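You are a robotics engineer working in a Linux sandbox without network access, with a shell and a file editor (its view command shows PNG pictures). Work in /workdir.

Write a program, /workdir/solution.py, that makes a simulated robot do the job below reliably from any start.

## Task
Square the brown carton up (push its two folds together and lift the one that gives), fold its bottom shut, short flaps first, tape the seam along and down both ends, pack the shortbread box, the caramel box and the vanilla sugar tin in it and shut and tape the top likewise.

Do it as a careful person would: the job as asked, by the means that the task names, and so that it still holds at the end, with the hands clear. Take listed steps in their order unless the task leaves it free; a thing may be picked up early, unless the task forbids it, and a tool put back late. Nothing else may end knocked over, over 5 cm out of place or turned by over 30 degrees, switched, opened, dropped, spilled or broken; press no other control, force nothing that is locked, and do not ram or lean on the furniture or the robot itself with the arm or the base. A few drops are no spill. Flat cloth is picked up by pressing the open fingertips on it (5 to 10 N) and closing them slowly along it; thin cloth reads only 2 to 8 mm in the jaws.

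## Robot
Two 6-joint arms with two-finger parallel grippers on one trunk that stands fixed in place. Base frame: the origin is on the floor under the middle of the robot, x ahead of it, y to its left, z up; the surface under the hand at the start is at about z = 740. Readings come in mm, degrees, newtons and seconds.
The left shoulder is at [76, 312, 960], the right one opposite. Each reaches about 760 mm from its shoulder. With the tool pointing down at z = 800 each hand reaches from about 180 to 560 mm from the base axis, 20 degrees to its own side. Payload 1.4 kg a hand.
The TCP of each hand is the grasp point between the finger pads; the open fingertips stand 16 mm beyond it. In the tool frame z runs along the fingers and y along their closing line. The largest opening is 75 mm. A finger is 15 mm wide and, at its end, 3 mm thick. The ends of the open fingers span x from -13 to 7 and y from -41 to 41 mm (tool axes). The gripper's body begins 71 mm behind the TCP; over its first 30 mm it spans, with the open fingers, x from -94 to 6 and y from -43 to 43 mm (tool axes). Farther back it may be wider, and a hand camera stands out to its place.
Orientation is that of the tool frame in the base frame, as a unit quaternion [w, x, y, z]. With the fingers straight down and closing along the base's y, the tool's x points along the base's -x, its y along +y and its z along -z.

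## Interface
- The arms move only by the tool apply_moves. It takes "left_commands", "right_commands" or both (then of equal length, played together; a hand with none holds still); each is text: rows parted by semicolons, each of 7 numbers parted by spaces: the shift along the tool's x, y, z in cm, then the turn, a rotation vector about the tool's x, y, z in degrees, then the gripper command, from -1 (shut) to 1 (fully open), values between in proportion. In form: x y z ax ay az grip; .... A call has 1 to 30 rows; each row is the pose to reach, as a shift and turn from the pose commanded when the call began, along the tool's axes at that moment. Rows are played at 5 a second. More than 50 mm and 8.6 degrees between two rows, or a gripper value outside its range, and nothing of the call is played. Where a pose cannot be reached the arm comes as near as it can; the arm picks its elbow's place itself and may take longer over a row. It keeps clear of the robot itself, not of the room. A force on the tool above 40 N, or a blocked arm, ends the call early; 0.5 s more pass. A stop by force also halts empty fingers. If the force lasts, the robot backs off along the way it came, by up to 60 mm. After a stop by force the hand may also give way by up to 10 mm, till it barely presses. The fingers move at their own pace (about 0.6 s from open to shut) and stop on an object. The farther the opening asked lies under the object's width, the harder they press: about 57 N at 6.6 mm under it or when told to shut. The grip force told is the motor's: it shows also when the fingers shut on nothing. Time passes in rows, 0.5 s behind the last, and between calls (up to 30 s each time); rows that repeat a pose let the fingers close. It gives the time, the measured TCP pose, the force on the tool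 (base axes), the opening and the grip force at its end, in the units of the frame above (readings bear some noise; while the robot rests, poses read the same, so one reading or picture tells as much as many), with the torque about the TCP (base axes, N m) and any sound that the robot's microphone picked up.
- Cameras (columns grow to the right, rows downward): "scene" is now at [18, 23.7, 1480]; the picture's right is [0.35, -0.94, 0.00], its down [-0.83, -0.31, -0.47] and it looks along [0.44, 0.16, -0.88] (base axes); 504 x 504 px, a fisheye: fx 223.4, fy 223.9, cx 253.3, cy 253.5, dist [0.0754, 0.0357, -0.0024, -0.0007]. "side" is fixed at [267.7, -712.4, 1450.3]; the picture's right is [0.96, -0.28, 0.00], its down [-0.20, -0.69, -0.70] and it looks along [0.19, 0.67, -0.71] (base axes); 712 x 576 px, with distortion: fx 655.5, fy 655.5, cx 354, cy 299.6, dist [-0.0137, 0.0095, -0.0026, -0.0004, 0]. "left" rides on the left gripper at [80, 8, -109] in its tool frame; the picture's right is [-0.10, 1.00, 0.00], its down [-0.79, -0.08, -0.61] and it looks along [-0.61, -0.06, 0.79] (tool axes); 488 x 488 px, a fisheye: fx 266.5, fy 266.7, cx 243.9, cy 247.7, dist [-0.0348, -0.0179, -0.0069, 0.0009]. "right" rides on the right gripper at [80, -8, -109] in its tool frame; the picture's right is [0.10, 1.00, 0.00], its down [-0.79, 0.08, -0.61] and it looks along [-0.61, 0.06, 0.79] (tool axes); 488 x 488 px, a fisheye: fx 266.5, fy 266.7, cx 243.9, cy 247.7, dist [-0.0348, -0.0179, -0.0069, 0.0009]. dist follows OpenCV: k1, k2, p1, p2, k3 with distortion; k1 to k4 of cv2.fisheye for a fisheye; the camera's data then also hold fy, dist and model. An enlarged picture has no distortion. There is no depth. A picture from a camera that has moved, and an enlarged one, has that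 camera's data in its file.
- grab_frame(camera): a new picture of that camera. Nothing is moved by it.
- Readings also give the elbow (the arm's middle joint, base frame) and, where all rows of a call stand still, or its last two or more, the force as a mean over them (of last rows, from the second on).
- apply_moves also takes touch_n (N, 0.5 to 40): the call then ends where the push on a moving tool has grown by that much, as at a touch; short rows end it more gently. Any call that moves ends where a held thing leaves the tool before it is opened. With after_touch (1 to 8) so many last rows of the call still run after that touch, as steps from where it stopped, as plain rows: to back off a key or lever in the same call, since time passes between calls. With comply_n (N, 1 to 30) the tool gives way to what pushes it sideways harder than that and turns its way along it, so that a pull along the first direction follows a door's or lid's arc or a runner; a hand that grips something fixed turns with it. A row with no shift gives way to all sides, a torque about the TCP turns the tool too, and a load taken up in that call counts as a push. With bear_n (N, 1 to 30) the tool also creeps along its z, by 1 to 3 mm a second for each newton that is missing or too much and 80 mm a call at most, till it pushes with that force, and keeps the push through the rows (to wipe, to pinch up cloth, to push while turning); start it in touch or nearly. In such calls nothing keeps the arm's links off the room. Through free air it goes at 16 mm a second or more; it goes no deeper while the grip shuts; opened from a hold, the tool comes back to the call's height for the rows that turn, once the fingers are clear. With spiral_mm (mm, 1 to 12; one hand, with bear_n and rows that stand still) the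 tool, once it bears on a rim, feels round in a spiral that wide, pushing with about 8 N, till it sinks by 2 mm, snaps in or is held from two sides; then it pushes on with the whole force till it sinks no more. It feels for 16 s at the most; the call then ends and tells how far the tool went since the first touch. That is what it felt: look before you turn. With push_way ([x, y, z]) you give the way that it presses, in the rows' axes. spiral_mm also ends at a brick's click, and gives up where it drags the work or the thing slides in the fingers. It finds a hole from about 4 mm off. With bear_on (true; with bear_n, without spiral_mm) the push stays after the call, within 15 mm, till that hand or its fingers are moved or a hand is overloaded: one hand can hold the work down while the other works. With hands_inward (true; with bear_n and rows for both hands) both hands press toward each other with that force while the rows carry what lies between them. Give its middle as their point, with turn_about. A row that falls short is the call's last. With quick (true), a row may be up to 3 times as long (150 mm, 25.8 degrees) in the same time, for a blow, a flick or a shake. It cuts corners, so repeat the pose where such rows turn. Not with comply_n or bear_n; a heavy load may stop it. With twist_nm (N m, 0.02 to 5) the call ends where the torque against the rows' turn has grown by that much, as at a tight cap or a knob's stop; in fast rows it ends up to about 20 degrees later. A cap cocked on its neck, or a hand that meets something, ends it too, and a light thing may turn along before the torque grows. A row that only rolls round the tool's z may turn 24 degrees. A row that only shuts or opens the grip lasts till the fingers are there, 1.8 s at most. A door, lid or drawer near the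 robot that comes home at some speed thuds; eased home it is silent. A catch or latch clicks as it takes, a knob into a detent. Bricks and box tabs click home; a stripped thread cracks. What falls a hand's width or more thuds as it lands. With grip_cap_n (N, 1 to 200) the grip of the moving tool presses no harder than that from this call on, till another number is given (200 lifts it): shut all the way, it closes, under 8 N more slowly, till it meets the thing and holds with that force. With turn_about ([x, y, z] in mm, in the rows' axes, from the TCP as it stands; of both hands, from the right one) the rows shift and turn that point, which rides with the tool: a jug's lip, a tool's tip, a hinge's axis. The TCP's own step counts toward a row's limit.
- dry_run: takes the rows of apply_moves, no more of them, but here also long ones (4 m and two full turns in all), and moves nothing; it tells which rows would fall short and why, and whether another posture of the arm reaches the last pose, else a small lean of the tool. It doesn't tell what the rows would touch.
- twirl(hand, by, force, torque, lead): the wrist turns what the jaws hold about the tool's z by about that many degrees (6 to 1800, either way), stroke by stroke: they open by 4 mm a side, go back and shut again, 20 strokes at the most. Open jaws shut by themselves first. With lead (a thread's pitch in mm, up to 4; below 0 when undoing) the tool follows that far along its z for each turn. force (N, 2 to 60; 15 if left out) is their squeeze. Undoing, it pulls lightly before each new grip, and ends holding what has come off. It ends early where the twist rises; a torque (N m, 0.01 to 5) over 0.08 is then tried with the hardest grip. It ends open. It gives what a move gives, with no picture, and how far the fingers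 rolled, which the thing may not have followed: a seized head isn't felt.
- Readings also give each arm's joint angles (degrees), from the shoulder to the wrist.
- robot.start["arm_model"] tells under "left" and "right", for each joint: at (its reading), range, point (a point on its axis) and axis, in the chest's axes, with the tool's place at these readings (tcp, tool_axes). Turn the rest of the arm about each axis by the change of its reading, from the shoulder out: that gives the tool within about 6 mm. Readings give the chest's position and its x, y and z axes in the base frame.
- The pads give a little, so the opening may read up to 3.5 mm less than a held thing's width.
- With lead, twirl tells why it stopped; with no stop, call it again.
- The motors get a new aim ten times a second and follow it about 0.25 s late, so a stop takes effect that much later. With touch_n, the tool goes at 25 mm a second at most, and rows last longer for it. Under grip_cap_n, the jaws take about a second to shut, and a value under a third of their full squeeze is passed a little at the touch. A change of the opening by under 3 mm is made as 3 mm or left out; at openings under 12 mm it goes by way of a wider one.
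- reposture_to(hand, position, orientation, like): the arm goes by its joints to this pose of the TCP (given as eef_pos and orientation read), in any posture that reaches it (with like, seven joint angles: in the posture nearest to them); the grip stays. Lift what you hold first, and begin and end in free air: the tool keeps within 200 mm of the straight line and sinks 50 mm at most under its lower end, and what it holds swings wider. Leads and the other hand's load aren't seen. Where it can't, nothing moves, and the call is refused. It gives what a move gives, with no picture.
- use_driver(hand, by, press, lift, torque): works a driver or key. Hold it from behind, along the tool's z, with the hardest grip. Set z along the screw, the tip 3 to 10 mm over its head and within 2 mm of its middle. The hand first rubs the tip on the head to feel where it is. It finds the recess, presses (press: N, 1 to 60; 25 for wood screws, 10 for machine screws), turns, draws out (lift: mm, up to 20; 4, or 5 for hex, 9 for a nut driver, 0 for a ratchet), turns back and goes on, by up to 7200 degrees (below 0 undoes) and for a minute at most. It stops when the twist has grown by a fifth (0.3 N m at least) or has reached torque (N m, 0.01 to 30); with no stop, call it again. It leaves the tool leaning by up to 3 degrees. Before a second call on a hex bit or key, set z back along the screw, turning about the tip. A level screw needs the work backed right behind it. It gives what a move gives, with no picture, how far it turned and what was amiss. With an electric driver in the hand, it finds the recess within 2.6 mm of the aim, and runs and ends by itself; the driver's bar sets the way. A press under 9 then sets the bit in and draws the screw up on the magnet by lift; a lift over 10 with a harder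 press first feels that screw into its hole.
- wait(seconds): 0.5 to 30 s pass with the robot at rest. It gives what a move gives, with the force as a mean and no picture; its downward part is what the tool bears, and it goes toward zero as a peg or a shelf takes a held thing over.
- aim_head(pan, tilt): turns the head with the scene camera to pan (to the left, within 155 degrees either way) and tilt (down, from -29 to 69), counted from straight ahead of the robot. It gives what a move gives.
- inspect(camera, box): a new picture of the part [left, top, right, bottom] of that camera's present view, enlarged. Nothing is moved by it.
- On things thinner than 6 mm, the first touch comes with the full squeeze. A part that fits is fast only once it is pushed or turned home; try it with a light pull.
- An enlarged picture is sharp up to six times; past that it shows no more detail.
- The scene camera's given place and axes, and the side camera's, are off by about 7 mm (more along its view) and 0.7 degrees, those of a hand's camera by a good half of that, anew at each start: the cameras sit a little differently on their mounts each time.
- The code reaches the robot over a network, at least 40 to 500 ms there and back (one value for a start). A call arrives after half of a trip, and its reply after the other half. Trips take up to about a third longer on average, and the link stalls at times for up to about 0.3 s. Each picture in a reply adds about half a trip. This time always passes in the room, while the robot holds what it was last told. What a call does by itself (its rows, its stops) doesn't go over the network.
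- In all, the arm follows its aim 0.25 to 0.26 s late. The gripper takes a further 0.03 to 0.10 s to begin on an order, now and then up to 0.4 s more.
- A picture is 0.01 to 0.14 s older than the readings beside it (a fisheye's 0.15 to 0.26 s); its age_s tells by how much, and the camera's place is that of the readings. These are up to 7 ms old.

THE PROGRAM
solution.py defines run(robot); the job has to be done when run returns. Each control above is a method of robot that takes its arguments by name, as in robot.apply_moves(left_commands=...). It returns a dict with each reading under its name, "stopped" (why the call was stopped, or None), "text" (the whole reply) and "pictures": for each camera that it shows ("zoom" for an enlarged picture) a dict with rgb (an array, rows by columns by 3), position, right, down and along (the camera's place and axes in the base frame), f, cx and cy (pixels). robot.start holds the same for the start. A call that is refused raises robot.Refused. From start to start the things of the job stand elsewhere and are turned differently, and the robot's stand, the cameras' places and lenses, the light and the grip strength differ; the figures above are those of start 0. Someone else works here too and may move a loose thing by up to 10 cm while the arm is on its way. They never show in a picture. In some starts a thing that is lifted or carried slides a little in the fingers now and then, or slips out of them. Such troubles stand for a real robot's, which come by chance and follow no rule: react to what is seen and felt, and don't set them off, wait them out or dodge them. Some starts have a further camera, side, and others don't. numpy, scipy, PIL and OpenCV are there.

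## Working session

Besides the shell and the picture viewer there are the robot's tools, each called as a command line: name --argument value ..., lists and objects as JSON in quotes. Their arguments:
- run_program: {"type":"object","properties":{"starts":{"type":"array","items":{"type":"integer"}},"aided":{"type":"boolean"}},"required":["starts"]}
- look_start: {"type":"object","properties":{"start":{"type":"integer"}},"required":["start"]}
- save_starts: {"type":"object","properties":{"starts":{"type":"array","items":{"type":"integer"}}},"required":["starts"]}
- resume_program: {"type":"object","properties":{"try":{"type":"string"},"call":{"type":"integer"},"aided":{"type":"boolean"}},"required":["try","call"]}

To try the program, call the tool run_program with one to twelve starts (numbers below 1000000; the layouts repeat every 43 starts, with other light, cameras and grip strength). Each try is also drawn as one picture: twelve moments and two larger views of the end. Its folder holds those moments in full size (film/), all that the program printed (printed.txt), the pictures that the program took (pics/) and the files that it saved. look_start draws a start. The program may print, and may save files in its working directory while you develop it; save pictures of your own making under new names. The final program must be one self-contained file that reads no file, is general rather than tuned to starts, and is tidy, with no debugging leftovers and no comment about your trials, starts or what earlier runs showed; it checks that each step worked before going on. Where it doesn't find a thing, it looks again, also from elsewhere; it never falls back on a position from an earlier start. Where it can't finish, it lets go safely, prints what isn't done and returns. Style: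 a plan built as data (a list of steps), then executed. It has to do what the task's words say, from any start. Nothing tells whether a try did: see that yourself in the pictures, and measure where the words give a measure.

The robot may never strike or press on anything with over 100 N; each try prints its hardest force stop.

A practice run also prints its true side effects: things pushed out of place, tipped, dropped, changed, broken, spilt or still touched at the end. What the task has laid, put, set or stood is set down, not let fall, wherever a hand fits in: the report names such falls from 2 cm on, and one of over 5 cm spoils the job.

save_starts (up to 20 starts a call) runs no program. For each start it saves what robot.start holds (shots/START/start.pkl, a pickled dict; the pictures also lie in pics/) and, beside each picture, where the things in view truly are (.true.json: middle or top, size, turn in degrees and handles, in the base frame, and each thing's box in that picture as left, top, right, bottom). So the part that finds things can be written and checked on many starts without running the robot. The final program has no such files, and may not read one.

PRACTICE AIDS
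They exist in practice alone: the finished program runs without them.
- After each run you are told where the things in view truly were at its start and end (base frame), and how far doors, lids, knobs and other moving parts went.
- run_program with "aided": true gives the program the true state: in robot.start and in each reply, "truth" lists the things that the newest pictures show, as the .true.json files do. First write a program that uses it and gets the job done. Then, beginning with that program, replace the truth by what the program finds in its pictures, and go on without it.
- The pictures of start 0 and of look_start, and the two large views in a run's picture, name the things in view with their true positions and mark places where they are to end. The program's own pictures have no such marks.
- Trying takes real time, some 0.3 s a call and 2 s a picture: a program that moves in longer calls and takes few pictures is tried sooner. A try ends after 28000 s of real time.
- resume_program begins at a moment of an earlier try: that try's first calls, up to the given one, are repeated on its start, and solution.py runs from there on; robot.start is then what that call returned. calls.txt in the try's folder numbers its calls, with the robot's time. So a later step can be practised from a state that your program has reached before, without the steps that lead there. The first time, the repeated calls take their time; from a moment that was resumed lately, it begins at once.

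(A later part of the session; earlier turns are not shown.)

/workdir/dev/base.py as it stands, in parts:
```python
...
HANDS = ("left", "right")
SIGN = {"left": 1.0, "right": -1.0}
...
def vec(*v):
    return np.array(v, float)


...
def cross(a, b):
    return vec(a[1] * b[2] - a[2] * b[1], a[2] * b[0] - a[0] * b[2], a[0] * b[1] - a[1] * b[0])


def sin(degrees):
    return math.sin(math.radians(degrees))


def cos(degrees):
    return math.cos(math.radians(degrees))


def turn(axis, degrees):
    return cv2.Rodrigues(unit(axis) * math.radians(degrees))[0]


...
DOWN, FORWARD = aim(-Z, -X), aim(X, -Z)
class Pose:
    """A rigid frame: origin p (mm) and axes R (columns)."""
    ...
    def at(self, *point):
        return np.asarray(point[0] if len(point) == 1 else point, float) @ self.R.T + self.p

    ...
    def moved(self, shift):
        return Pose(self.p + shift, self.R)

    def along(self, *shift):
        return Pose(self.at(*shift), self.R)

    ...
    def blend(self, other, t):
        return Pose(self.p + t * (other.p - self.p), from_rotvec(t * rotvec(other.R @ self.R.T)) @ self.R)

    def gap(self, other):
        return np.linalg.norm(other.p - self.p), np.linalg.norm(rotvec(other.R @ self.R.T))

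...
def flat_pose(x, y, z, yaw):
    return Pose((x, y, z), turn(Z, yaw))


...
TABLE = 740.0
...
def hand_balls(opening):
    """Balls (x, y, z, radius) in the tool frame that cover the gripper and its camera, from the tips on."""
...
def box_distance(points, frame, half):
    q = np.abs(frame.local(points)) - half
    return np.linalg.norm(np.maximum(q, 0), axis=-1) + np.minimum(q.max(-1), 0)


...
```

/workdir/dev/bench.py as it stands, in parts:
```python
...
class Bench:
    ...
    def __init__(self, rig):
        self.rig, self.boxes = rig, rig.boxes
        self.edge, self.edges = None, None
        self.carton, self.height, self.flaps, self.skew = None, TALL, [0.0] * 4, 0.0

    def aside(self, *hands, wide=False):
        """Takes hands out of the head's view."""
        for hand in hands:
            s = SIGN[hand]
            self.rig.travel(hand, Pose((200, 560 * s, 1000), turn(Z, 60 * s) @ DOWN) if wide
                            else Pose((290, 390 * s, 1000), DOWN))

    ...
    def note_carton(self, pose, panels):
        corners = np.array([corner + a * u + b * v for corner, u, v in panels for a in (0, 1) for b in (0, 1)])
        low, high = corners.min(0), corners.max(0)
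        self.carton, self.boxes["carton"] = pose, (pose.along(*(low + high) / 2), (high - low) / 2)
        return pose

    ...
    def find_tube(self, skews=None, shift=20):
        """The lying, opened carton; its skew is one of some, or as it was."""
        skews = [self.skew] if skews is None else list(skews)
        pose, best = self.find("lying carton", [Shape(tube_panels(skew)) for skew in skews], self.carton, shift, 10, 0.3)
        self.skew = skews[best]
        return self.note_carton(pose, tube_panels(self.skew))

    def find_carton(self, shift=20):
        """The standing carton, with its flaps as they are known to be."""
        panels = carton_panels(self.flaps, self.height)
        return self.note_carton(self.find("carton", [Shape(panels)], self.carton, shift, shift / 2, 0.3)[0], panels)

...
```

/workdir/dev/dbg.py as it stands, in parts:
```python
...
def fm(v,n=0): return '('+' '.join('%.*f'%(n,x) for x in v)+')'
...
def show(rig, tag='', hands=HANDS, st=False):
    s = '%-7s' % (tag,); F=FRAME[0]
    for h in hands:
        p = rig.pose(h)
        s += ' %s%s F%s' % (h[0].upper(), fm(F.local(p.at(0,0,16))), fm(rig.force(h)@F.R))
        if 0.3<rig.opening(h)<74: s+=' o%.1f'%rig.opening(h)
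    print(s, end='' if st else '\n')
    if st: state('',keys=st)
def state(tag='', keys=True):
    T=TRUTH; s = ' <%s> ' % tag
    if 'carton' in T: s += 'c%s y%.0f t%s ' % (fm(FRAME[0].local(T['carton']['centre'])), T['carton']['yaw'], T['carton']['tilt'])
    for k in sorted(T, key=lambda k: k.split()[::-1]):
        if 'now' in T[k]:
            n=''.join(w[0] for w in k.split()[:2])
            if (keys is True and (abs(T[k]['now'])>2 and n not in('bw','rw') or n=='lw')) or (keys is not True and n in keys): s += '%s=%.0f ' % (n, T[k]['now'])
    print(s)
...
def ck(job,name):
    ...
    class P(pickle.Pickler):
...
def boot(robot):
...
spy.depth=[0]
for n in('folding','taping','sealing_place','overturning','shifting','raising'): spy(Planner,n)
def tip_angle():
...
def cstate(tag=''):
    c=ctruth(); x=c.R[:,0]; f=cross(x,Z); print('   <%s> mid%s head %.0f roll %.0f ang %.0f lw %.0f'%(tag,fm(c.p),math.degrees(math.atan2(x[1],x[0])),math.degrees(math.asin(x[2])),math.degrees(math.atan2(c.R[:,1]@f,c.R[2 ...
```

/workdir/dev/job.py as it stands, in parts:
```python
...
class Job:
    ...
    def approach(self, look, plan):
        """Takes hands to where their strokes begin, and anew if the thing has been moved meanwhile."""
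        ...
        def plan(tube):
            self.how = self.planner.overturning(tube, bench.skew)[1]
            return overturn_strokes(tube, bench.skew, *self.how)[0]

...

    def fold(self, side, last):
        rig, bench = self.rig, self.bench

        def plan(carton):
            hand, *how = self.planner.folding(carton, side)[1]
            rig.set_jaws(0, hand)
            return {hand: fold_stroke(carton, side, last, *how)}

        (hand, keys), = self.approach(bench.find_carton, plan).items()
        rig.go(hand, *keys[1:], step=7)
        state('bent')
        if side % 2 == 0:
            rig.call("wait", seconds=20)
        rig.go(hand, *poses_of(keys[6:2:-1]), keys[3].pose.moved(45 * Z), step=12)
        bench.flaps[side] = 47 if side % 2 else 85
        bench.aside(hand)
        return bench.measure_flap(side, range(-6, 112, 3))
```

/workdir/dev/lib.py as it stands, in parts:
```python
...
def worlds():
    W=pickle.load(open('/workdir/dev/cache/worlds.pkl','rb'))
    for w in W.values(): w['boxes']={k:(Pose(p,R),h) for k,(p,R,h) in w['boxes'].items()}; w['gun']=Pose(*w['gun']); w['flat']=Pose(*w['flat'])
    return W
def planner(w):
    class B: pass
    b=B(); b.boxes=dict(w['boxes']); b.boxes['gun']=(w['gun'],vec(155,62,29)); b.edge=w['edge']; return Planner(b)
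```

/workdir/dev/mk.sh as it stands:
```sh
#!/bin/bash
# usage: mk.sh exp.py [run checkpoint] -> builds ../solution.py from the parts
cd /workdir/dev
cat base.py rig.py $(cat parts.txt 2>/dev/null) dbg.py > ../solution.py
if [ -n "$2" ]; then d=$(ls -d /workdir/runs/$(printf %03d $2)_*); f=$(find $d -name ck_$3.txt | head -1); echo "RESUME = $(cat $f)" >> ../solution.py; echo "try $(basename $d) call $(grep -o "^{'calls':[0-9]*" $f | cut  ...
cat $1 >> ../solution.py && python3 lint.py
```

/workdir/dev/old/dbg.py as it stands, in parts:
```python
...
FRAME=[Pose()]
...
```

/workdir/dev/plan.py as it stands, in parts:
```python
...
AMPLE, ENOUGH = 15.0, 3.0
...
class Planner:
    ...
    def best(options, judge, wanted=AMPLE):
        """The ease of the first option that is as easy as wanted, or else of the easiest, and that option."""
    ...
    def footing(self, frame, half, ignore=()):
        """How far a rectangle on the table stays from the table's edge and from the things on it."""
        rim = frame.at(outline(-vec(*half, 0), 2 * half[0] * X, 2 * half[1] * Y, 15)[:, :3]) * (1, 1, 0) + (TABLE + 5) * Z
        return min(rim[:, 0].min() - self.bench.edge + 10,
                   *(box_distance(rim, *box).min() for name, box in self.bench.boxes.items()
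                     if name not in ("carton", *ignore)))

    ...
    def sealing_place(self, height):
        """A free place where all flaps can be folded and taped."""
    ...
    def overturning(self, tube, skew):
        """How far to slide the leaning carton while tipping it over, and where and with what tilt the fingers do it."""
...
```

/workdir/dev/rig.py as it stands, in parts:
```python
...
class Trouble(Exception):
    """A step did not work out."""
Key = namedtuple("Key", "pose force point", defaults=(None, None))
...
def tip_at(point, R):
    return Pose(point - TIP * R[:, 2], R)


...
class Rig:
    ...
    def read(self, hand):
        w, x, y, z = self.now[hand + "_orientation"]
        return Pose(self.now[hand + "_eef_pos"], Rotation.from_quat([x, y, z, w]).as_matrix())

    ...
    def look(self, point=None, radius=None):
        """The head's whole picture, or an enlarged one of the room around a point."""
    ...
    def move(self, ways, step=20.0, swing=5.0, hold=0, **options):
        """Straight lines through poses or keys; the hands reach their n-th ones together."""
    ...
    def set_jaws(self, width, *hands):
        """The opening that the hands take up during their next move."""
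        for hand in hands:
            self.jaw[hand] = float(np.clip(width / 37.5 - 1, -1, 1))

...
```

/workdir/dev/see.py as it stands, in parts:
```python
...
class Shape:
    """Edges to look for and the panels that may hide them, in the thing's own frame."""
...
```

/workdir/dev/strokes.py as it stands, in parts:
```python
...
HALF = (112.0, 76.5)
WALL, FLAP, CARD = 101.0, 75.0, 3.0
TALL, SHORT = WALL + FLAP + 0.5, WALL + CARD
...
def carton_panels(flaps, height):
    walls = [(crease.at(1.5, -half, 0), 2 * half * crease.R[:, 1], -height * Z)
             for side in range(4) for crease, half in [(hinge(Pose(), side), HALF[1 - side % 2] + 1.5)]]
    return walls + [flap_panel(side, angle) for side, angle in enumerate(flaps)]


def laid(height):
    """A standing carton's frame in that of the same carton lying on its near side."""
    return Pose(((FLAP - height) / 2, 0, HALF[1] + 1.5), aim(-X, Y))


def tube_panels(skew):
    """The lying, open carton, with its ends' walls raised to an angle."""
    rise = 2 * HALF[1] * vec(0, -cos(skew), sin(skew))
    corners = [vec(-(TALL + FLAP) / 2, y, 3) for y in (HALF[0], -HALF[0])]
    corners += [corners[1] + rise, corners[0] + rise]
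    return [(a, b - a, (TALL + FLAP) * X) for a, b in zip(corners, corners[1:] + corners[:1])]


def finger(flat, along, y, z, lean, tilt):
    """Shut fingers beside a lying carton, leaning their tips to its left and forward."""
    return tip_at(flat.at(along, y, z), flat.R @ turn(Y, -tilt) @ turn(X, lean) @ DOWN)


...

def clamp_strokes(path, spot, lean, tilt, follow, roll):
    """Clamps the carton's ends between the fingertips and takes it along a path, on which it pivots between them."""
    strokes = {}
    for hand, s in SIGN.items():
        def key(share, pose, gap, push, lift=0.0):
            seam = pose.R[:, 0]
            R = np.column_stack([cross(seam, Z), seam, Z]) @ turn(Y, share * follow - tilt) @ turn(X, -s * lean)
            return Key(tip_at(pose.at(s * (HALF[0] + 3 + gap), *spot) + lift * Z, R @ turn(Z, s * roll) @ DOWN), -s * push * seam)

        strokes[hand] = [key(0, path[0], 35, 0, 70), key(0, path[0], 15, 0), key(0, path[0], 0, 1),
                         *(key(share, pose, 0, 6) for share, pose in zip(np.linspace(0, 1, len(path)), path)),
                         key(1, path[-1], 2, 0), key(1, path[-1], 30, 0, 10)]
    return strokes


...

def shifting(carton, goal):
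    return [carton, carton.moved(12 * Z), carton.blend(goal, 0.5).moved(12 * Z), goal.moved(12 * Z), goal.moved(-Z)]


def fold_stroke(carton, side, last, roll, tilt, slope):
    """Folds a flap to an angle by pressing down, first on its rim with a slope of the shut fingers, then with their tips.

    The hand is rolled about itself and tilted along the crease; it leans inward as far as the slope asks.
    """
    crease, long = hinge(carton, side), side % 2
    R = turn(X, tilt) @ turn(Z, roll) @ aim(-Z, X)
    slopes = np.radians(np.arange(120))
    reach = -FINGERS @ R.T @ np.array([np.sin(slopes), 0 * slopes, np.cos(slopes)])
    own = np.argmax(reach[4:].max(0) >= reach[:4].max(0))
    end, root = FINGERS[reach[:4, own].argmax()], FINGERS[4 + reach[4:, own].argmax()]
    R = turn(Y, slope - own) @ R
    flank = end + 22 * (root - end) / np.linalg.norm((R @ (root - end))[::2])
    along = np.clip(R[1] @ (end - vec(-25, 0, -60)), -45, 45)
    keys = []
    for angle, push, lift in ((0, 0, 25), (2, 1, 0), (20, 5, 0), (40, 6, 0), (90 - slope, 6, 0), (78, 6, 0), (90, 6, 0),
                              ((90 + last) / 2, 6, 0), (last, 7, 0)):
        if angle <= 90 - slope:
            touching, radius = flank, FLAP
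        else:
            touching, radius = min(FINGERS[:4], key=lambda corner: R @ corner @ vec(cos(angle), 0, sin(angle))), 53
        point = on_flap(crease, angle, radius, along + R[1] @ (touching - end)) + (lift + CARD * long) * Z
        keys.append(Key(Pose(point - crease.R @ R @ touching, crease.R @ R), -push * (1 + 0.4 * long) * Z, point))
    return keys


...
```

resume_program --try "060_start2" --call 117 --aided true

```text
start 2: the program ran to its end; ended at 364 s after 34 calls; force stops 0; side effects: none; picture: runs/063_start2/film.png
truly, at the start (base frame, mm): brown carton middle [352.0, -149.0, 742.0], turned -92.0 degrees; shortbread box middle [535.0, 68.0, 769.0], turned 85.0 degrees; brown carton inside top [307.0, -147.0, 818.0], turned -92.0 degrees; caramel box middle [430.0, 73.0, 766.0], turned 90.0 degrees; vanilla sugar tin middle [325.0, 89.0, 768.0], turned 94.0 degrees; brown carton left bottom flap middle [268.0, -110.0, 748.0], turned to 0.0 degrees (shut 90.0, open 0.0); brown carton front bottom flap middle [263.0, -145.0, 742.0], turned to 0.0 degrees (shut 90.0, open 0.0); brown carton left wall middle [353.0, -114.0, 748.0], turned to 2.0 degrees (shut 90.0, open 0.0); brown carton back bottom flap middle [257.0, -295.0, 751.0], turned to 0.0 degrees (shut 90.0, open 0.0); brown carton back wall middle [345.0, -299.0, 751.0], turned to 178.0 degrees (shut 90.0, open 0.0); brown carton left top flap middle [438.0, -117.0, 748.0], turned to 0.0 degrees (shut 90.0, open 0.0); brown carton front top flap middle [441.0, -153.0, 742.0], turned to 0.0 degrees (shut 90.0, open 0.0); brown carton back top flap middle [434.0, -302.0, 751.0], turned to 0.0 degrees (shut 90.0, open 0.0); sweets board middle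 [430.0, 73.0, 744.0], turned 90.0 degrees; red tape gun middle [343.0, -512.0, 778.0], turned 4.0 degrees
truly, at the end (base frame, mm): brown carton middle [382.0, -162.0, 742.0], turned -65.0 degrees; shortbread box middle [535.0, 68.0, 769.0], turned 85.0 degrees; brown carton inside top [341.0, -182.0, 819.0], turned -65.0 degrees; caramel box middle [430.0, 73.0, 766.0], turned 90.0 degrees; vanilla sugar tin middle [325.0, 89.0, 768.0], turned 94.0 degrees; brown carton left wall middle [339.0, -73.0, 819.0], turned to 80.2 degrees (shut 90.0, open 0.0); brown carton left bottom flap middle [262.0, -109.0, 818.0], turned to 0.2 degrees (shut 90.0, open 0.0); brown carton right wall middle [434.0, -275.0, 818.0], turned to 80.2 degrees (shut 90.0, open 0.0); brown carton right bottom flap middle [357.0, -311.0, 817.0], turned to 1.1 degrees (shut 90.0, open 0.0); brown carton back wall middle [392.0, -186.0, 894.0], turned to 99.8 degrees (shut 90.0, open 0.0); brown carton right top flap middle [511.0, -239.0, 818.0], turned to 0.0 degrees (shut 90.0, open 0.0); brown carton left top flap middle [416.0, -37.0, 819.0], turned to 0.3 degrees (shut 90.0, open 0.0); brown carton back bottom flap middle [311.0, -224.0, 893.0], turned to 0.1 degrees (shut 90.0, open 0.0); brown carton back top flap middle [472.0, -148.0, 894.0], turned to 0.0 degrees (shut 90.0, open 0.0); brown carton front bottom flap middle [301.0, -200.0, 742.0], turned to 0.4 degrees (shut 90.0, open 0.0); red tape gun middle [343.0, -512.0, 778.0], turned 4.0 degrees
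truly, parts that move: brown carton left bottom flap turns from 90 (shut) to 0 (open) degrees: 0 at the start, 0 to 0.2 on the way, 0.2 at the end; brown carton front bottom flap turns from 90 (shut) to 0 (open) degrees: 0 at the start, 0 to 0.4 on the way, 0.4 at the end; brown carton left wall turns from 90 (shut) to 0 (open) degrees: 2 at the start, 2 to 133.2 on the way, 80.2 at the end; brown carton back bottom flap turns from 90 (shut) to 0 (open) degrees: 0 at the start, 0 to 0.1 on the way, 0.1 at the end; brown carton back wall turns from 90 (shut) to 0 (open) degrees: 178 at the start, 46.8 to 178 on the way, 99.8 at the end; brown carton left top flap turns from 90 (shut) to 0 (open) degrees: 0 at the start, 0 to 0.3 on the way, 0.3 at the end; brown carton front top flap turns from 90 (shut) to 0 (open) degrees: 0 at the start, 0 to 1.9 on the way, 1 at the end; brown carton back top flap turns from 90 (shut) to 0 (open) degrees: 0 at the start, 0 to 0 on the way, 0 at the end
  see lying car (373 -135 -4) sc 0.54 k0 err (-0.4 2.7 -0.2)
  plan overturning ('6', (65, -25, 15))
  see lying car (373 -135 -4) sc 0.55 k0 err (-0.4 2.7 -0.2)
 <up> c(9 -69 2) y-94 t0 lw=105 
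 <left off> c(8 -70 2) y-94 t0 lw=110 
 <over> c(8 -62 2) y-95 t0 lw=133 
  see lying car (370 -200 -5) sc 0.63 k6 err (-0.2 1.9 0.1)
 <square 90> c(8 -62 2) y-95 t0 lw=90 
ck square 129
  plan sealing_place [420.0 -170.0 916.5 | x -0.42 0.91 0.00 | z 0.00 0.00 1.00]
-12.315826781880068 (45, 35, 0, -40)
1       L(344 -67 760) F(-1 1 0) R(323 -330 760) F(-0 -0 1)
   <> mid(370 -202 819) head 85 roll 0 ang 0 lw 90
2       L(345 -81 762) F(-0 5 1) R(326 -316 760) F(-1 -4 -1)
   <> mid(373 -202 820) head 85 roll -0 ang -0 lw 90
3       L(344 -83 763) F(0 11 1) R(325 -314 761) F(-0 -10 -0)
   <> mid(374 -202 820) head 85 roll -0 ang 0 lw 90
4       L(335 -85 808) F(1 8 -2) R(327 -316 815) F(0 -7 -1)
   <> mid(370 -202 866) head 88 roll -3 ang 2 lw 86
5       L(327 -97 851) F(-1 5 -2) R(344 -327 864) F(-2 -4 0)
   <> mid(372 -210 913) head 93 roll -5 ang 1 lw 84
6       L(313 -106 881) F(-0 4 -2) R(367 -330 895) F(-1 -4 -0)
   <> mid(375 -210 943) head 102 roll -5 ang 1 lw 83
7       L(310 -97 900) F(-3 6 -2) R(396 -312 913) F(4 -8 -0)
   <> mid(386 -192 962) head 111 roll -5 ang 1 lw 83
8       L(315 -91 905) F(-3 6 -1) R(417 -298 914) F(1 -6 1)
   <> mid(397 -179 966) head 115 roll -4 ang 1 lw 85
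9       L(318 -98 909) F(-1 2 0) R(413 -292 910) F(2 -2 -2)
   <> mid(395 -168 867) head 118 roll -22 ang 6 lw 63
10      L(317 -92 905) F(1 -1 0) R(416 -299 903) F(-1 2 -0)
   <> mid(386 -174 818) head 115 roll 0 ang -0 lw 80
11      L(306 -67 912) F(0 -1 -1) R(440 -328 910) F(-2 -0 -0)
   <> mid(386 -174 818) head 115 roll 0 ang -0 lw 80
ck up 151
```

```bash
cd /workdir/dev; cp strokes.py old/strokes_flappinch.py; cp plan.py old/plan_flappinch.py; python3 - <<'E'
s=open('strokes.py').read()
a=s.index('def clamp_strokes'); b=s.index('def fold_stroke')
s=s[:a]+'''def rolling(start, goal, half, follow):
    """A box rolled away from the robot on to its far face: rows of its pose and of how far the hands have turned.

    Start and goal lie on the table under its middle, with x forward; half is its half length and half height.
    The hands follow it up to an angle; then its edge is set down and the table turns it the rest of the way.
    """
    def posed(angle, share, lift):
        forward = half[1] * (sin(angle) - 1) - half[0] * cos(angle)
        middle = share * forward * X + (half[0] * sin(angle) + half[1] * cos(angle) + lift) * Z
        return start.blend(goal, share) * Pose(middle, turn(Y, angle)), min(angle, follow)

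    last = min(follow, 80)
    return [posed(*row) for row in ((0, 0, 0), (8, 0, 10), (last / 2, 0.45, 14), (last, 1, 12), (last, 1, 0),
                                    (45 + last / 2, 1, -2), (90, 1, -4))]


def sliding(start, goal, half):
    return [(start.blend(goal, share).moved((half[1] + lift) * Z), 0) for share, lift in ((0, 0), (0.1, 4), (1, 4), (1, -2))]


def clamp_stroke(hand, path, lean, tilt, roll):
    """One hand's part in clamping the carton's ends between the fingertips and taking it along a path."""
    s = SIGN[hand]

    def key(row, gap, push, lift=0.0):
        pose, turned = row
        seam = pose.R[:, 1]
        R = np.column_stack([cross(seam, Z), seam, Z]) @ turn(Y, turned - tilt) @ turn(X, -s * lean) @ turn(Z, s * roll)
        return Key(tip_at(pose.at(12, s * (HALF[0] + 4 + gap), 18) + lift * Z, R @ DOWN), -s * push * seam)

    return [key(path[0], 40, 0, 40), key(path[0], 14, 0), key(path[0], 0, 2), *(key(row, 0, 7) for row in path),
            key(path[-1], 3, 0, 4), key(path[-1], 35, 0, 25)]


'''+s[b:]
open('strokes.py','w').write(s)
s=open('plan.py').read()
a=s.index('    def shifting')
s=s[:a]+'''    def clamping(self, path, half, wanted=8):
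        """The ease of clamping the carton along a path, and each hand's stroke."""
        def judge(hand, *how):
            keys = clamp_stroke(hand, path, *how)
            ease = self.ease(hand, keys[3::2] + keys[:1])
            if ease > 0:
                for (pose, _), key in zip(path[::len(path) - 1], (keys[3], keys[-3])):
                    balls = hand_balls(0)[6:]
                    ease = min(ease, (box_distance(key.pose.at(balls[:, :3]), pose, vec(half[0], HALF[0], half[1])) - balls[:, 3]).min() + 4)
            return ease

        turned = path[-1][1]
        options = list(product((55, 45, 65, 75), (turned / 2 + more for more in (20, 35, 5, 50, -10)), (0, 30, -30, 60, -60, 90, -90)))
        found = {hand: self.best(options, lambda *how: judge(hand, *how), wanted) for hand in HANDS}
        return min(ease for ease, _ in found.values()), {hand: how for hand, (_, how) in found.items()}
'''
open('plan.py','w').write(s)
E
sed -i "s/'shifting','raising'/'clamping'/" dbg.py
cat > t.py <<'E'
from lib import *
from multiprocessing import Pool
W=worlds()
D={2:(20,12),6:(0,-16),9:(20,0),13:(0,24)}
def one(s):
    w=W[s]; P=planner(w); t=time.time(); flat=w['flat'].along(*D.get(s,(0,0)),0); o='%d '%s
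    e,how=P.overturning(flat,36); tube=flat.along(0,-how[0],0)
    G=P.sealing_place(TALL); g=flat_pose(*G.p[:2],740,G.yaw-90); o+='tube %.0f %.0f %.0f G %.0f %.0f %.0f'%(*tube.p[:2],tube.yaw,*G.p[:2],G.yaw)
    for nm,a,b,half in (('up',tube,g,(126,78)),('f1',g,g,(78,90)),('f2',g,g,(90,78))):
      o+=' |'+nm
      for follow in (90,75,60,45):
        e,how=P.clamping(rolling(a,b,half,follow),half); o+=' %.0f'%e
      if s==2: o+=str(how)
    return o+' %.0fs'%(time.time()-t)
for o in Pool(2).map(one,list(W)): print(o)
E
python3 t.py
```

```text
0 tube 428 -164 -2 G 420 -170 115 |up -50 -50 -50 -50 |f1 -50 -50 -50 1 |f2 -50 -50 -50 -50 1s
1 tube 491 -103 -9 G 420 -170 115 |up -50 -50 -50 -50 |f1 -50 -50 -50 -19 |f2 -50 -50 -50 -50 2s
2 tube 370 -203 -2 G 420 -170 115 |up -50 -50 -50 -50{'left': (55, 42.5, 0), 'right': (55, 42.5, 0)} |f1 -50 -50 -50 1{'left': (55, 42.5, 0), 'right': (45, 72.5, 0)} |f2 -50 -50 -50 -50{'left': (55, 42.5, -60), 'right': (55, 42.5, 0)} 2s
4 tube 500 -191 11 G 440 -170 115 |up -50 -50 -50 -50 |f1 -50 -50 -50 -50 |f2 -50 -50 -50 -50 2s
5 tube 465 -108 5 G 440 -170 115 |up -50 -50 -50 -50 |f1 -50 -50 -50 -50 |f2 -50 -50 -50 -50 2s
6 tube 477 -157 8 G 440 -170 115 |up -50 -50 -50 -50 |f1 -50 -50 -50 -50 |f2 -50 -50 -50 -50 2s
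7 tube 416 -103 -6 G 420 -170 115 |up -50 -50 -50 -50 |f1 -50 -50 -50 -16 |f2 -50 -50 -50 -50 1s
9 tube 336 -161 13 G 380 -250 115 |up -50 -50 -50 -50 |f1 -50 -50 -50 -50 |f2 -50 -50 -50 -50 7s
13 tube 492 -163 6 G 440 -170 115 |up -50 -50 -50 -50 |f1 -50 -50 -50 -50 |f2 -50 -50 -50 -50 1s
14 tube 374 -106 -12 G 400 -130 115 |up -50 -50 -50 -50 |f1 -50 -50 1 2 |f2 -50 -50 -5 8 3s
16 tube 498 -170 0 G 440 -170 115 |up -50 -50 -50 -50 |f1 -50 -50 -50 -50 |f2 -50 -50 -50 -50 1s
```

```bash
cd /workdir/dev; cat > t.py <<'E'
from lib import *
from multiprocessing import Pool
W=worlds(); P=planner(W[13]); P.bench.boxes={}
def one(a):
    x,y,h=a; g=flat_pose(x,y,740,h); half=(90,78); o='%d %d %d'%a
    for follow in (75,55):
        path=rolling(g,g,half,follow); o+=' | '
        for hand in HANDS:
            def judge(*how):
                keys=clamp_stroke(hand,path,*how); ease=P.ease(hand,[keys[k] for k in (9,3,7,0,5)])
                if ease>0:
                    for (pose, _), key in zip(path[::len(path) - 1], (keys[3], keys[-3])):
                        balls = hand_balls(0)[6:]
                        ease = min(ease, (box_distance(key.pose.at(balls[:, :3]), pose, vec(half[0], HALF[0], half[1])) - balls[:, 3]).min() + 4)
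                return ease
            e,how=P.best(product((35,45,60,75),range(30,120,15),range(-120,121,30)),judge,12); o+=' %.0f%s'%(e,fm(how) if e>0 else '')
    return o
from dbg0 import fm
for o in Pool(2).map(one,list(product((350,420,490),(-100,-180),(-15,0,20)))): print(o)
E
echo "def fm(v,n=0): return '('+' '.join('%.*f'%(n,x) for x in v)+')'" > dbg0.py; time python3 t.py
```

```text
350 -100 -15 |  15(35 60 30) 14(35 30 60) |  14(35 30 90) 15(35 30 60)
350 -100 0 |  15(35 45 30) 13(35 45 60) |  15(35 30 30) 15(35 30 30)
350 -100 20 |  10(60 30 -90) 15(35 75 30) |  10(60 30 -90) 14(35 45 60)
350 -180 -15 |  15(35 60 30) 12(45 45 90) |  15(35 45 30) 15(35 30 60)
350 -180 0 |  13(35 30 60) 15(35 60 90) |  15(35 30 30) 15(35 45 30)
350 -180 20 |  15(60 30 -90) 10(35 75 30) |  13(60 30 -90) 15(35 60 30)
420 -100 -15 |  15(35 75 30) 15(35 45 30) |  15(35 45 90) 15(35 30 30)
420 -100 0 |  12(35 45 60) 15(35 60 30) |  15(35 30 30) 15(35 45 30)
420 -100 20 |  15(35 30 30) 15(35 75 90) |  15(35 30 30) 15(35 60 30)
420 -180 -15 |  15(35 75 60) 15(35 60 30) |  15(35 60 30) 12(35 30 30)
420 -180 0 |  15(35 60 30) 13(35 60 120) |  15(35 30 60) 13(35 45 30)
420 -180 20 |  15(35 30 30) 8(35 75 120) |  15(35 30 30) 13(35 60 120)
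490 -100 -15 |  15(60 90 90) 15(35 60 30) |  15(35 60 90) 14(35 30 60)
490 -100 0 |  15(35 75 30) 15(35 75 30) |  15(35 45 60) 15(35 45 90)
490 -100 20 |  14(35 30 30) 6(35 90 60) |  15(35 30 30) 15(35 75 30)
490 -180 -15 |  13(45 90 90) 13(35 60 30) |  13(35 75 60) 15(35 45 30)
490 -180 0 |  15(35 75 30) 15(35 75 60) |  15(35 60 30) 15(35 60 30)
490 -180 20 |  12(35 30 30) -6 |  15(35 30 30) 13(35 75 90)
real	0m2.206s
user	0m3.643s
sys	0m0.109s
```

```bash
cd /workdir/dev; python3 - <<'E'
s=open('plan.py').read()
a=s.index('    def clamping')
s=s[:a]+'''    def clamping(self, path, half, wanted=10):
        """The ease of clamping the carton along a path, and how each hand is turned for it."""
        def judge(hand, *how):
            keys = clamp_stroke(hand, path, *how)
            ease = self.ease(hand, keys[-1:2:-2] + keys[:2])
            for (pose, _), key in ((path[0], keys[3]), (path[-1], keys[-3])) if ease > 0 else ():
                room = box_distance(key.pose.at(balls[:, :3]), pose, vec(half[0], HALF[0], half[1])) - balls[:, 3]
                ease = min(ease, room.min() + 4)
            return ease

        balls, turned, least, hows = hand_balls(0)[6:], path[-1][1], AMPLE, {}
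        options = list(product((0, 30, 60, -30, 90, -60, 120, -90), (45, 35, 60), range(turned // 2, turned + 40, 15)))
        for hand in HANDS[::-1]:
            ease, hows[hand] = self.best(options, lambda *how: judge(hand, *how), wanted)
            least = min(least, ease)
            if least < 0:
                break
        return least, hows

    def rolling(self, start, half, goal, follows):
        """The way to roll the carton over, if possible on to a goal, else to a free place near it."""
        places = [flat_pose(x, y, TABLE, yaw) for x in range(310, 500, 30) for y in range(-260, -10, 30) for yaw in (-10, 5, 20)]
        places = [place for place in [goal] + sorted(places, key=lambda place: np.dot(goal.gap(place), (1, 3)))
                  if self.footing(place, (half[1], HALF[0] + 2)) > 8]
        paths = [(rolling(start, place, half, follow),) for place in places[:25] for follow in follows]
        ease, (path,) = self.best(paths, lambda path: self.clamping(path, half)[0], 7)
        if ease < 0:
            raise Trouble("the carton's ends are out of reach")
        return path
'''
open('plan.py','w').write(s)
s=open('strokes.py').read()
s=s.replace("def clamp_stroke(hand, path, lean, tilt, roll):","def clamp_stroke(hand, path, roll, lean, tilt):")
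a=s.index('def laid'); b=s.index('def finger(')
s=s[:a]+'''def tube_panels(skew, length=TALL + FLAP):
    """The lying, open carton, with its ends' walls raised to an angle."""
    rise = 2 * HALF[1] * vec(0, -cos(skew), sin(skew))
    corners = [vec(-length / 2, y, 3) for y in (HALF[0], -HALF[0])]
    corners += [corners[1] + rise, corners[0] + rise]
    return [(a, b - a, length * X) for a, b in zip(corners, corners[1:] + corners[:1])]


def ground(carton):
    """The frame on the table under a standing carton, with x away from the robot."""
    return flat_pose(*carton.p[:2], TABLE, carton.yaw - 90)


def standing(place, height):
    return flat_pose(*place.p[:2], TABLE + height, place.yaw + 90)


'''+s[b:]
s=s.replace('''    """A box rolled away from the robot on to its far face: rows of its pose and of how far the hands have turned.
''','''    """A box rolled away from the robot on to its far face: rows of its pose and of how far the hands have turned.
''')
open('strokes.py','w').write(s)
s=open('bench.py').read()
s=s.replace("        self.carton, self.height, self.flaps, self.skew = None, TALL, [0.0] * 4, 0.0\n","        self.carton, self.height, self.flaps = None, TALL, [0.0] * 4\n        self.skew, self.length = 0.0, TALL + FLAP\n")
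s=s.replace("[Shape(tube_panels(skew)) for skew in skews]","[Shape(tube_panels(skew, self.length)) for skew in skews]").replace("tube_panels(self.skew))","tube_panels(self.skew, self.length))")
open('bench.py','w').write(s)
s=open('job.py').read()
s=s.replace('''    def fold(self, side, last):''','''    def clamp(self, look, half, plan):
        """Takes the carton between both hands' fingertips along the path planned for it. Tells where it ends."""
        def strokes(start):
            paths.append(plan(start))
            return {hand: clamp_stroke(hand, paths[-1], *how) for hand, how in self.planner.clamping(paths[-1], half)[1].items()}

        rig, paths = self.rig, []
        rig.set_jaws(0, *HANDS)
        ways = self.approach(look, strokes)
        for i in range(1,len(ways['left'])):
            rig.move({hand: keys[i:i+1] for hand, keys in ways.items()}, step=9); show(rig,str(i))
            if i>3: rig.look(); cstate()
        end = paths[-1][-1][0]
        return flat_pose(*end.p[:2], TABLE, math.degrees(math.atan2(-end.R[0, 1], end.R[1, 1])))

    def stand_up(self, height):
        bench, planner = self.bench, self.planner
        half, goal = (bench.length / 2, HALF[1] + 1.5), ground(planner.sealing_place(height))
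        follows = (78, 66) if height == TALL else (70, 55)
        place = self.clamp(bench.find_tube, half, lambda start: planner.rolling(start, half, goal, follows))
        bench.height, bench.flaps = height, [0.0] * 4
        bench.note_carton(standing(place, height), carton_panels(bench.flaps, height))
        bench.aside(*HANDS)
        bench.find_carton(30)

    def lay_down(self):
        bench = self.bench
        half = (HALF[1] + 1.5, (TALL + CARD) / 2)
        place = self.clamp(lambda: ground(bench.find_carton()), half, lambda start: self.planner.rolling(start, half, start, (70, 55)))
        bench.skew, bench.length = 90, TALL + CARD
        bench.note_carton(place, tube_panels(90, bench.length))
        bench.aside(*HANDS)
        bench.find_tube(shift=30)

    def fold(self, side, last):''')
open('job.py','w').write(s)
E
cat > e.py <<'E'
def run(robot):
    job=boot(robot); rig,b=job.rig,job.bench; FRAME[0]=Pose()
    job.stand_up(TALL); ck(job,'stood')
    for k,last in ((0,130),(2,130),(1,95),(3,95)):
        state('flap %d'%job.fold(k,last)); ck(job,'f%d'%k)
E
./mk.sh e.py 63 square
```

```text
try 063_start2 call 129
built
```

resume_program --try "063_start2" --call 129 --aided true

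```text
start 2: the program crashed; ended at 381 s after 29 calls; force stops 0; side effects: none; picture: runs/064_start2/film.png
truly, at the start (base frame, mm): brown carton middle [352.0, -149.0, 742.0], turned -92.0 degrees; shortbread box middle [535.0, 68.0, 769.0], turned 85.0 degrees; brown carton inside top [307.0, -147.0, 818.0], turned -92.0 degrees; caramel box middle [430.0, 73.0, 766.0], turned 90.0 degrees; vanilla sugar tin middle [325.0, 89.0, 768.0], turned 94.0 degrees; brown carton left bottom flap middle [268.0, -110.0, 748.0], turned to 0.0 degrees (shut 90.0, open 0.0); brown carton front bottom flap middle [263.0, -145.0, 742.0], turned to 0.0 degrees (shut 90.0, open 0.0); brown carton left wall middle [353.0, -114.0, 748.0], turned to 2.0 degrees (shut 90.0, open 0.0); brown carton back bottom flap middle [257.0, -295.0, 751.0], turned to 0.0 degrees (shut 90.0, open 0.0); brown carton back wall middle [345.0, -299.0, 751.0], turned to 178.0 degrees (shut 90.0, open 0.0); brown carton left top flap middle [438.0, -117.0, 748.0], turned to 0.0 degrees (shut 90.0, open 0.0); brown carton front top flap middle [441.0, -153.0, 742.0], turned to 0.0 degrees (shut 90.0, open 0.0); brown carton back top flap middle [434.0, -302.0, 751.0], turned to 0.0 degrees (shut 90.0, open 0.0); sweets board middle [430.0, 73.0, 744.0], turned 90.0 degrees; red tape gun middle [343.0, -512.0, 778.0], turned 4.0 degrees
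truly, at the end (base frame, mm): brown carton middle [351.0, -136.0, 742.0], turned -97.0 degrees; shortbread box middle [535.0, 68.0, 769.0], turned 85.0 degrees; brown carton inside top [307.0, -130.0, 818.0], turned -97.0 degrees; caramel box middle [430.0, 73.0, 766.0], turned 90.0 degrees; vanilla sugar tin middle [325.0, 89.0, 768.0], turned 94.0 degrees; red tape gun middle [343.0, -512.0, 778.0], turned 4.0 degrees; tape board middle [355.0, -514.0, 744.0], turned -91.0 degrees; brown carton right bottom flap middle [249.0, -274.0, 807.0], turned to 0.0 degrees (shut 90.0, open 0.0); brown carton right wall middle [333.0, -285.0, 807.0], turned to 59.3 degrees (shut 90.0, open 0.0); brown carton back bottom flap middle [254.0, -201.0, 874.0], turned to 0.0 degrees (shut 90.0, open 0.0); brown carton right top flap middle [418.0, -295.0, 807.0], turned to 0.0 degrees (shut 90.0, open 0.0); brown carton back wall middle [342.0, -212.0, 874.0], turned to 120.7 degrees (shut 90.0, open 0.0); brown carton back top flap middle [430.0, -222.0, 873.0], turned to 1.6 degrees (shut 90.0, open 0.0)
truly, parts that move: brown carton left bottom flap turns from 90 (shut) to 0 (open) degrees: 0 at the start, 0 to 0 on the way, 0 at the end; brown carton front bottom flap turns from 90 (shut) to 0 (open) degrees: 0 at the start, 0 to 0.3 on the way, 0.3 at the end; brown carton left wall turns from 90 (shut) to 0 (open) degrees: 2 at the start, 2 to 133.2 on the way, 59.3 at the end; brown carton back bottom flap turns from 90 (shut) to 0 (open) degrees: 0 at the start, 0 to 0 on the way, 0 at the end; brown carton back wall turns from 90 (shut) to 0 (open) degrees: 178 at the start, 46.8 to 178 on the way, 120.7 at the end; brown carton left top flap turns from 90 (shut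) to 0 (open) degrees: 0 at the start, 0 to 0 on the way, 0 at the end; brown carton front top flap turns from 90 (shut) to 0 (open) degrees: 0 at the start, 0 to 1.6 on the way, 1.3 at the end; brown carton back top flap turns from 90 (shut) to 0 (open) degrees: 0 at the start, 0 to 3 on the way, 1.6 at the end
40) F(-2 4 0) R(370 -315 838) F(0 -2 1)
3       L(390 -89 841) F(0 6 1) R(370 -314 838) F(-1 -6 -0)
4       L(391 -102 875) F(0 2 0) R(365 -305 859) F(1 -2 -1)
   <> mid(368 -183 827) head 84 roll -8 ang -0 lw 56
5       L(353 -93 911) F(3 -2 0) R(340 -280 907) F(-1 1 0)
   <> mid(348 -152 816) head 83 roll 0 ang 0 lw 77
6       L(381 -74 906) F(-4 1 -1) R(396 -265 909) F(-3 2 -0)
   <> mid(348 -152 816) head 83 roll 0 ang 0 lw 77
7       L(382 -76 897) F(0 0 1) R(397 -266 900) F(0 1 0)
   <> mid(348 -152 816) head 83 roll 0 ang 0 lw 77
8       L(407 -76 887) F(-2 1 0) R(424 -263 888) F(-2 0 1)
   <> mid(350 -160 816) head 83 roll 1 ang 1 lw 71
9       L(430 -74 864) F(-4 1 1) R(449 -258 869) F(-3 1 1)
   <> mid(348 -176 808) head 84 roll 1 ang 1 lw 57
10      L(436 -52 854) F(3 -1 -1) R(457 -282 855) F(-3 2 1)
   <> mid(346 -185 801) head 83 roll 1 ang 1 lw 49
11      L(434 -21 871) F(2 -1 0) R(462 -317 876) F(-1 2 -0)
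   <> mid(346 -174 808) head 83 roll 1 ang 0 lw 59
Traceback (most recent call last):
  File "solution.py", line 1659, in run
    job.stand_up(TALL); ck(job,'stood')
    ~~~~~~~~~~~~^^^^^^
  File "solution.py", line 1526, in stand_up
    bench.find_carton(30)
    ~~~~~~~~~~~~~~~~~^^^^
  File "solution.py", line 1241, in find_carton
    return self.note_carton(self.find("carton", [Shape(panels)], self.carton, shift, shift / 2, 0.3)[0], panels)
                            ~~~~~~~~~^^^^^^^^^^^^^^^^^^^^^^^^^^^^^^^^^^^^^^^^^^^^^^^^^^^^^^^^^^^^^^^
  File "solution.py", line 1629, in _f
    SC.clear(); P,k=_find(self,name,shapes,guess,shift,swing,needed); T=None
                    ~~~~~^^^^^^^^^^^^^^^^^^^^^^^^^^^^^^^^^^^^^^^^^^^
  File "solution.py", line 1184, in find
    view = self.rig.look(guess.p, size + 0.6 * shift) if attempt < 2 else self.look_over(guess.p)
                                                                          ~~~~~~~~~~~~~~^^^^^^^^^
  File "solution.py", line 1197, in look_over
    self.rig.travel(hand, Pose(arm_base(hand) + reach * out + 70 * Z, aim(out - Z, out + Z)))
    ~~~~~~~~~~~~~~~^^^^^^^^^^^^^^^^^^^^^^^^^^^^^^^^^^^^^^^^^^^^^^^^^^^^^^^^^^^^^^^^^^^^^^^^^^
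  File "solution.py", line 512, in travel
    raise Trouble("out of the %s arm's reach" % hand)
<run_path>.Trouble: out of the right arm's reach
```

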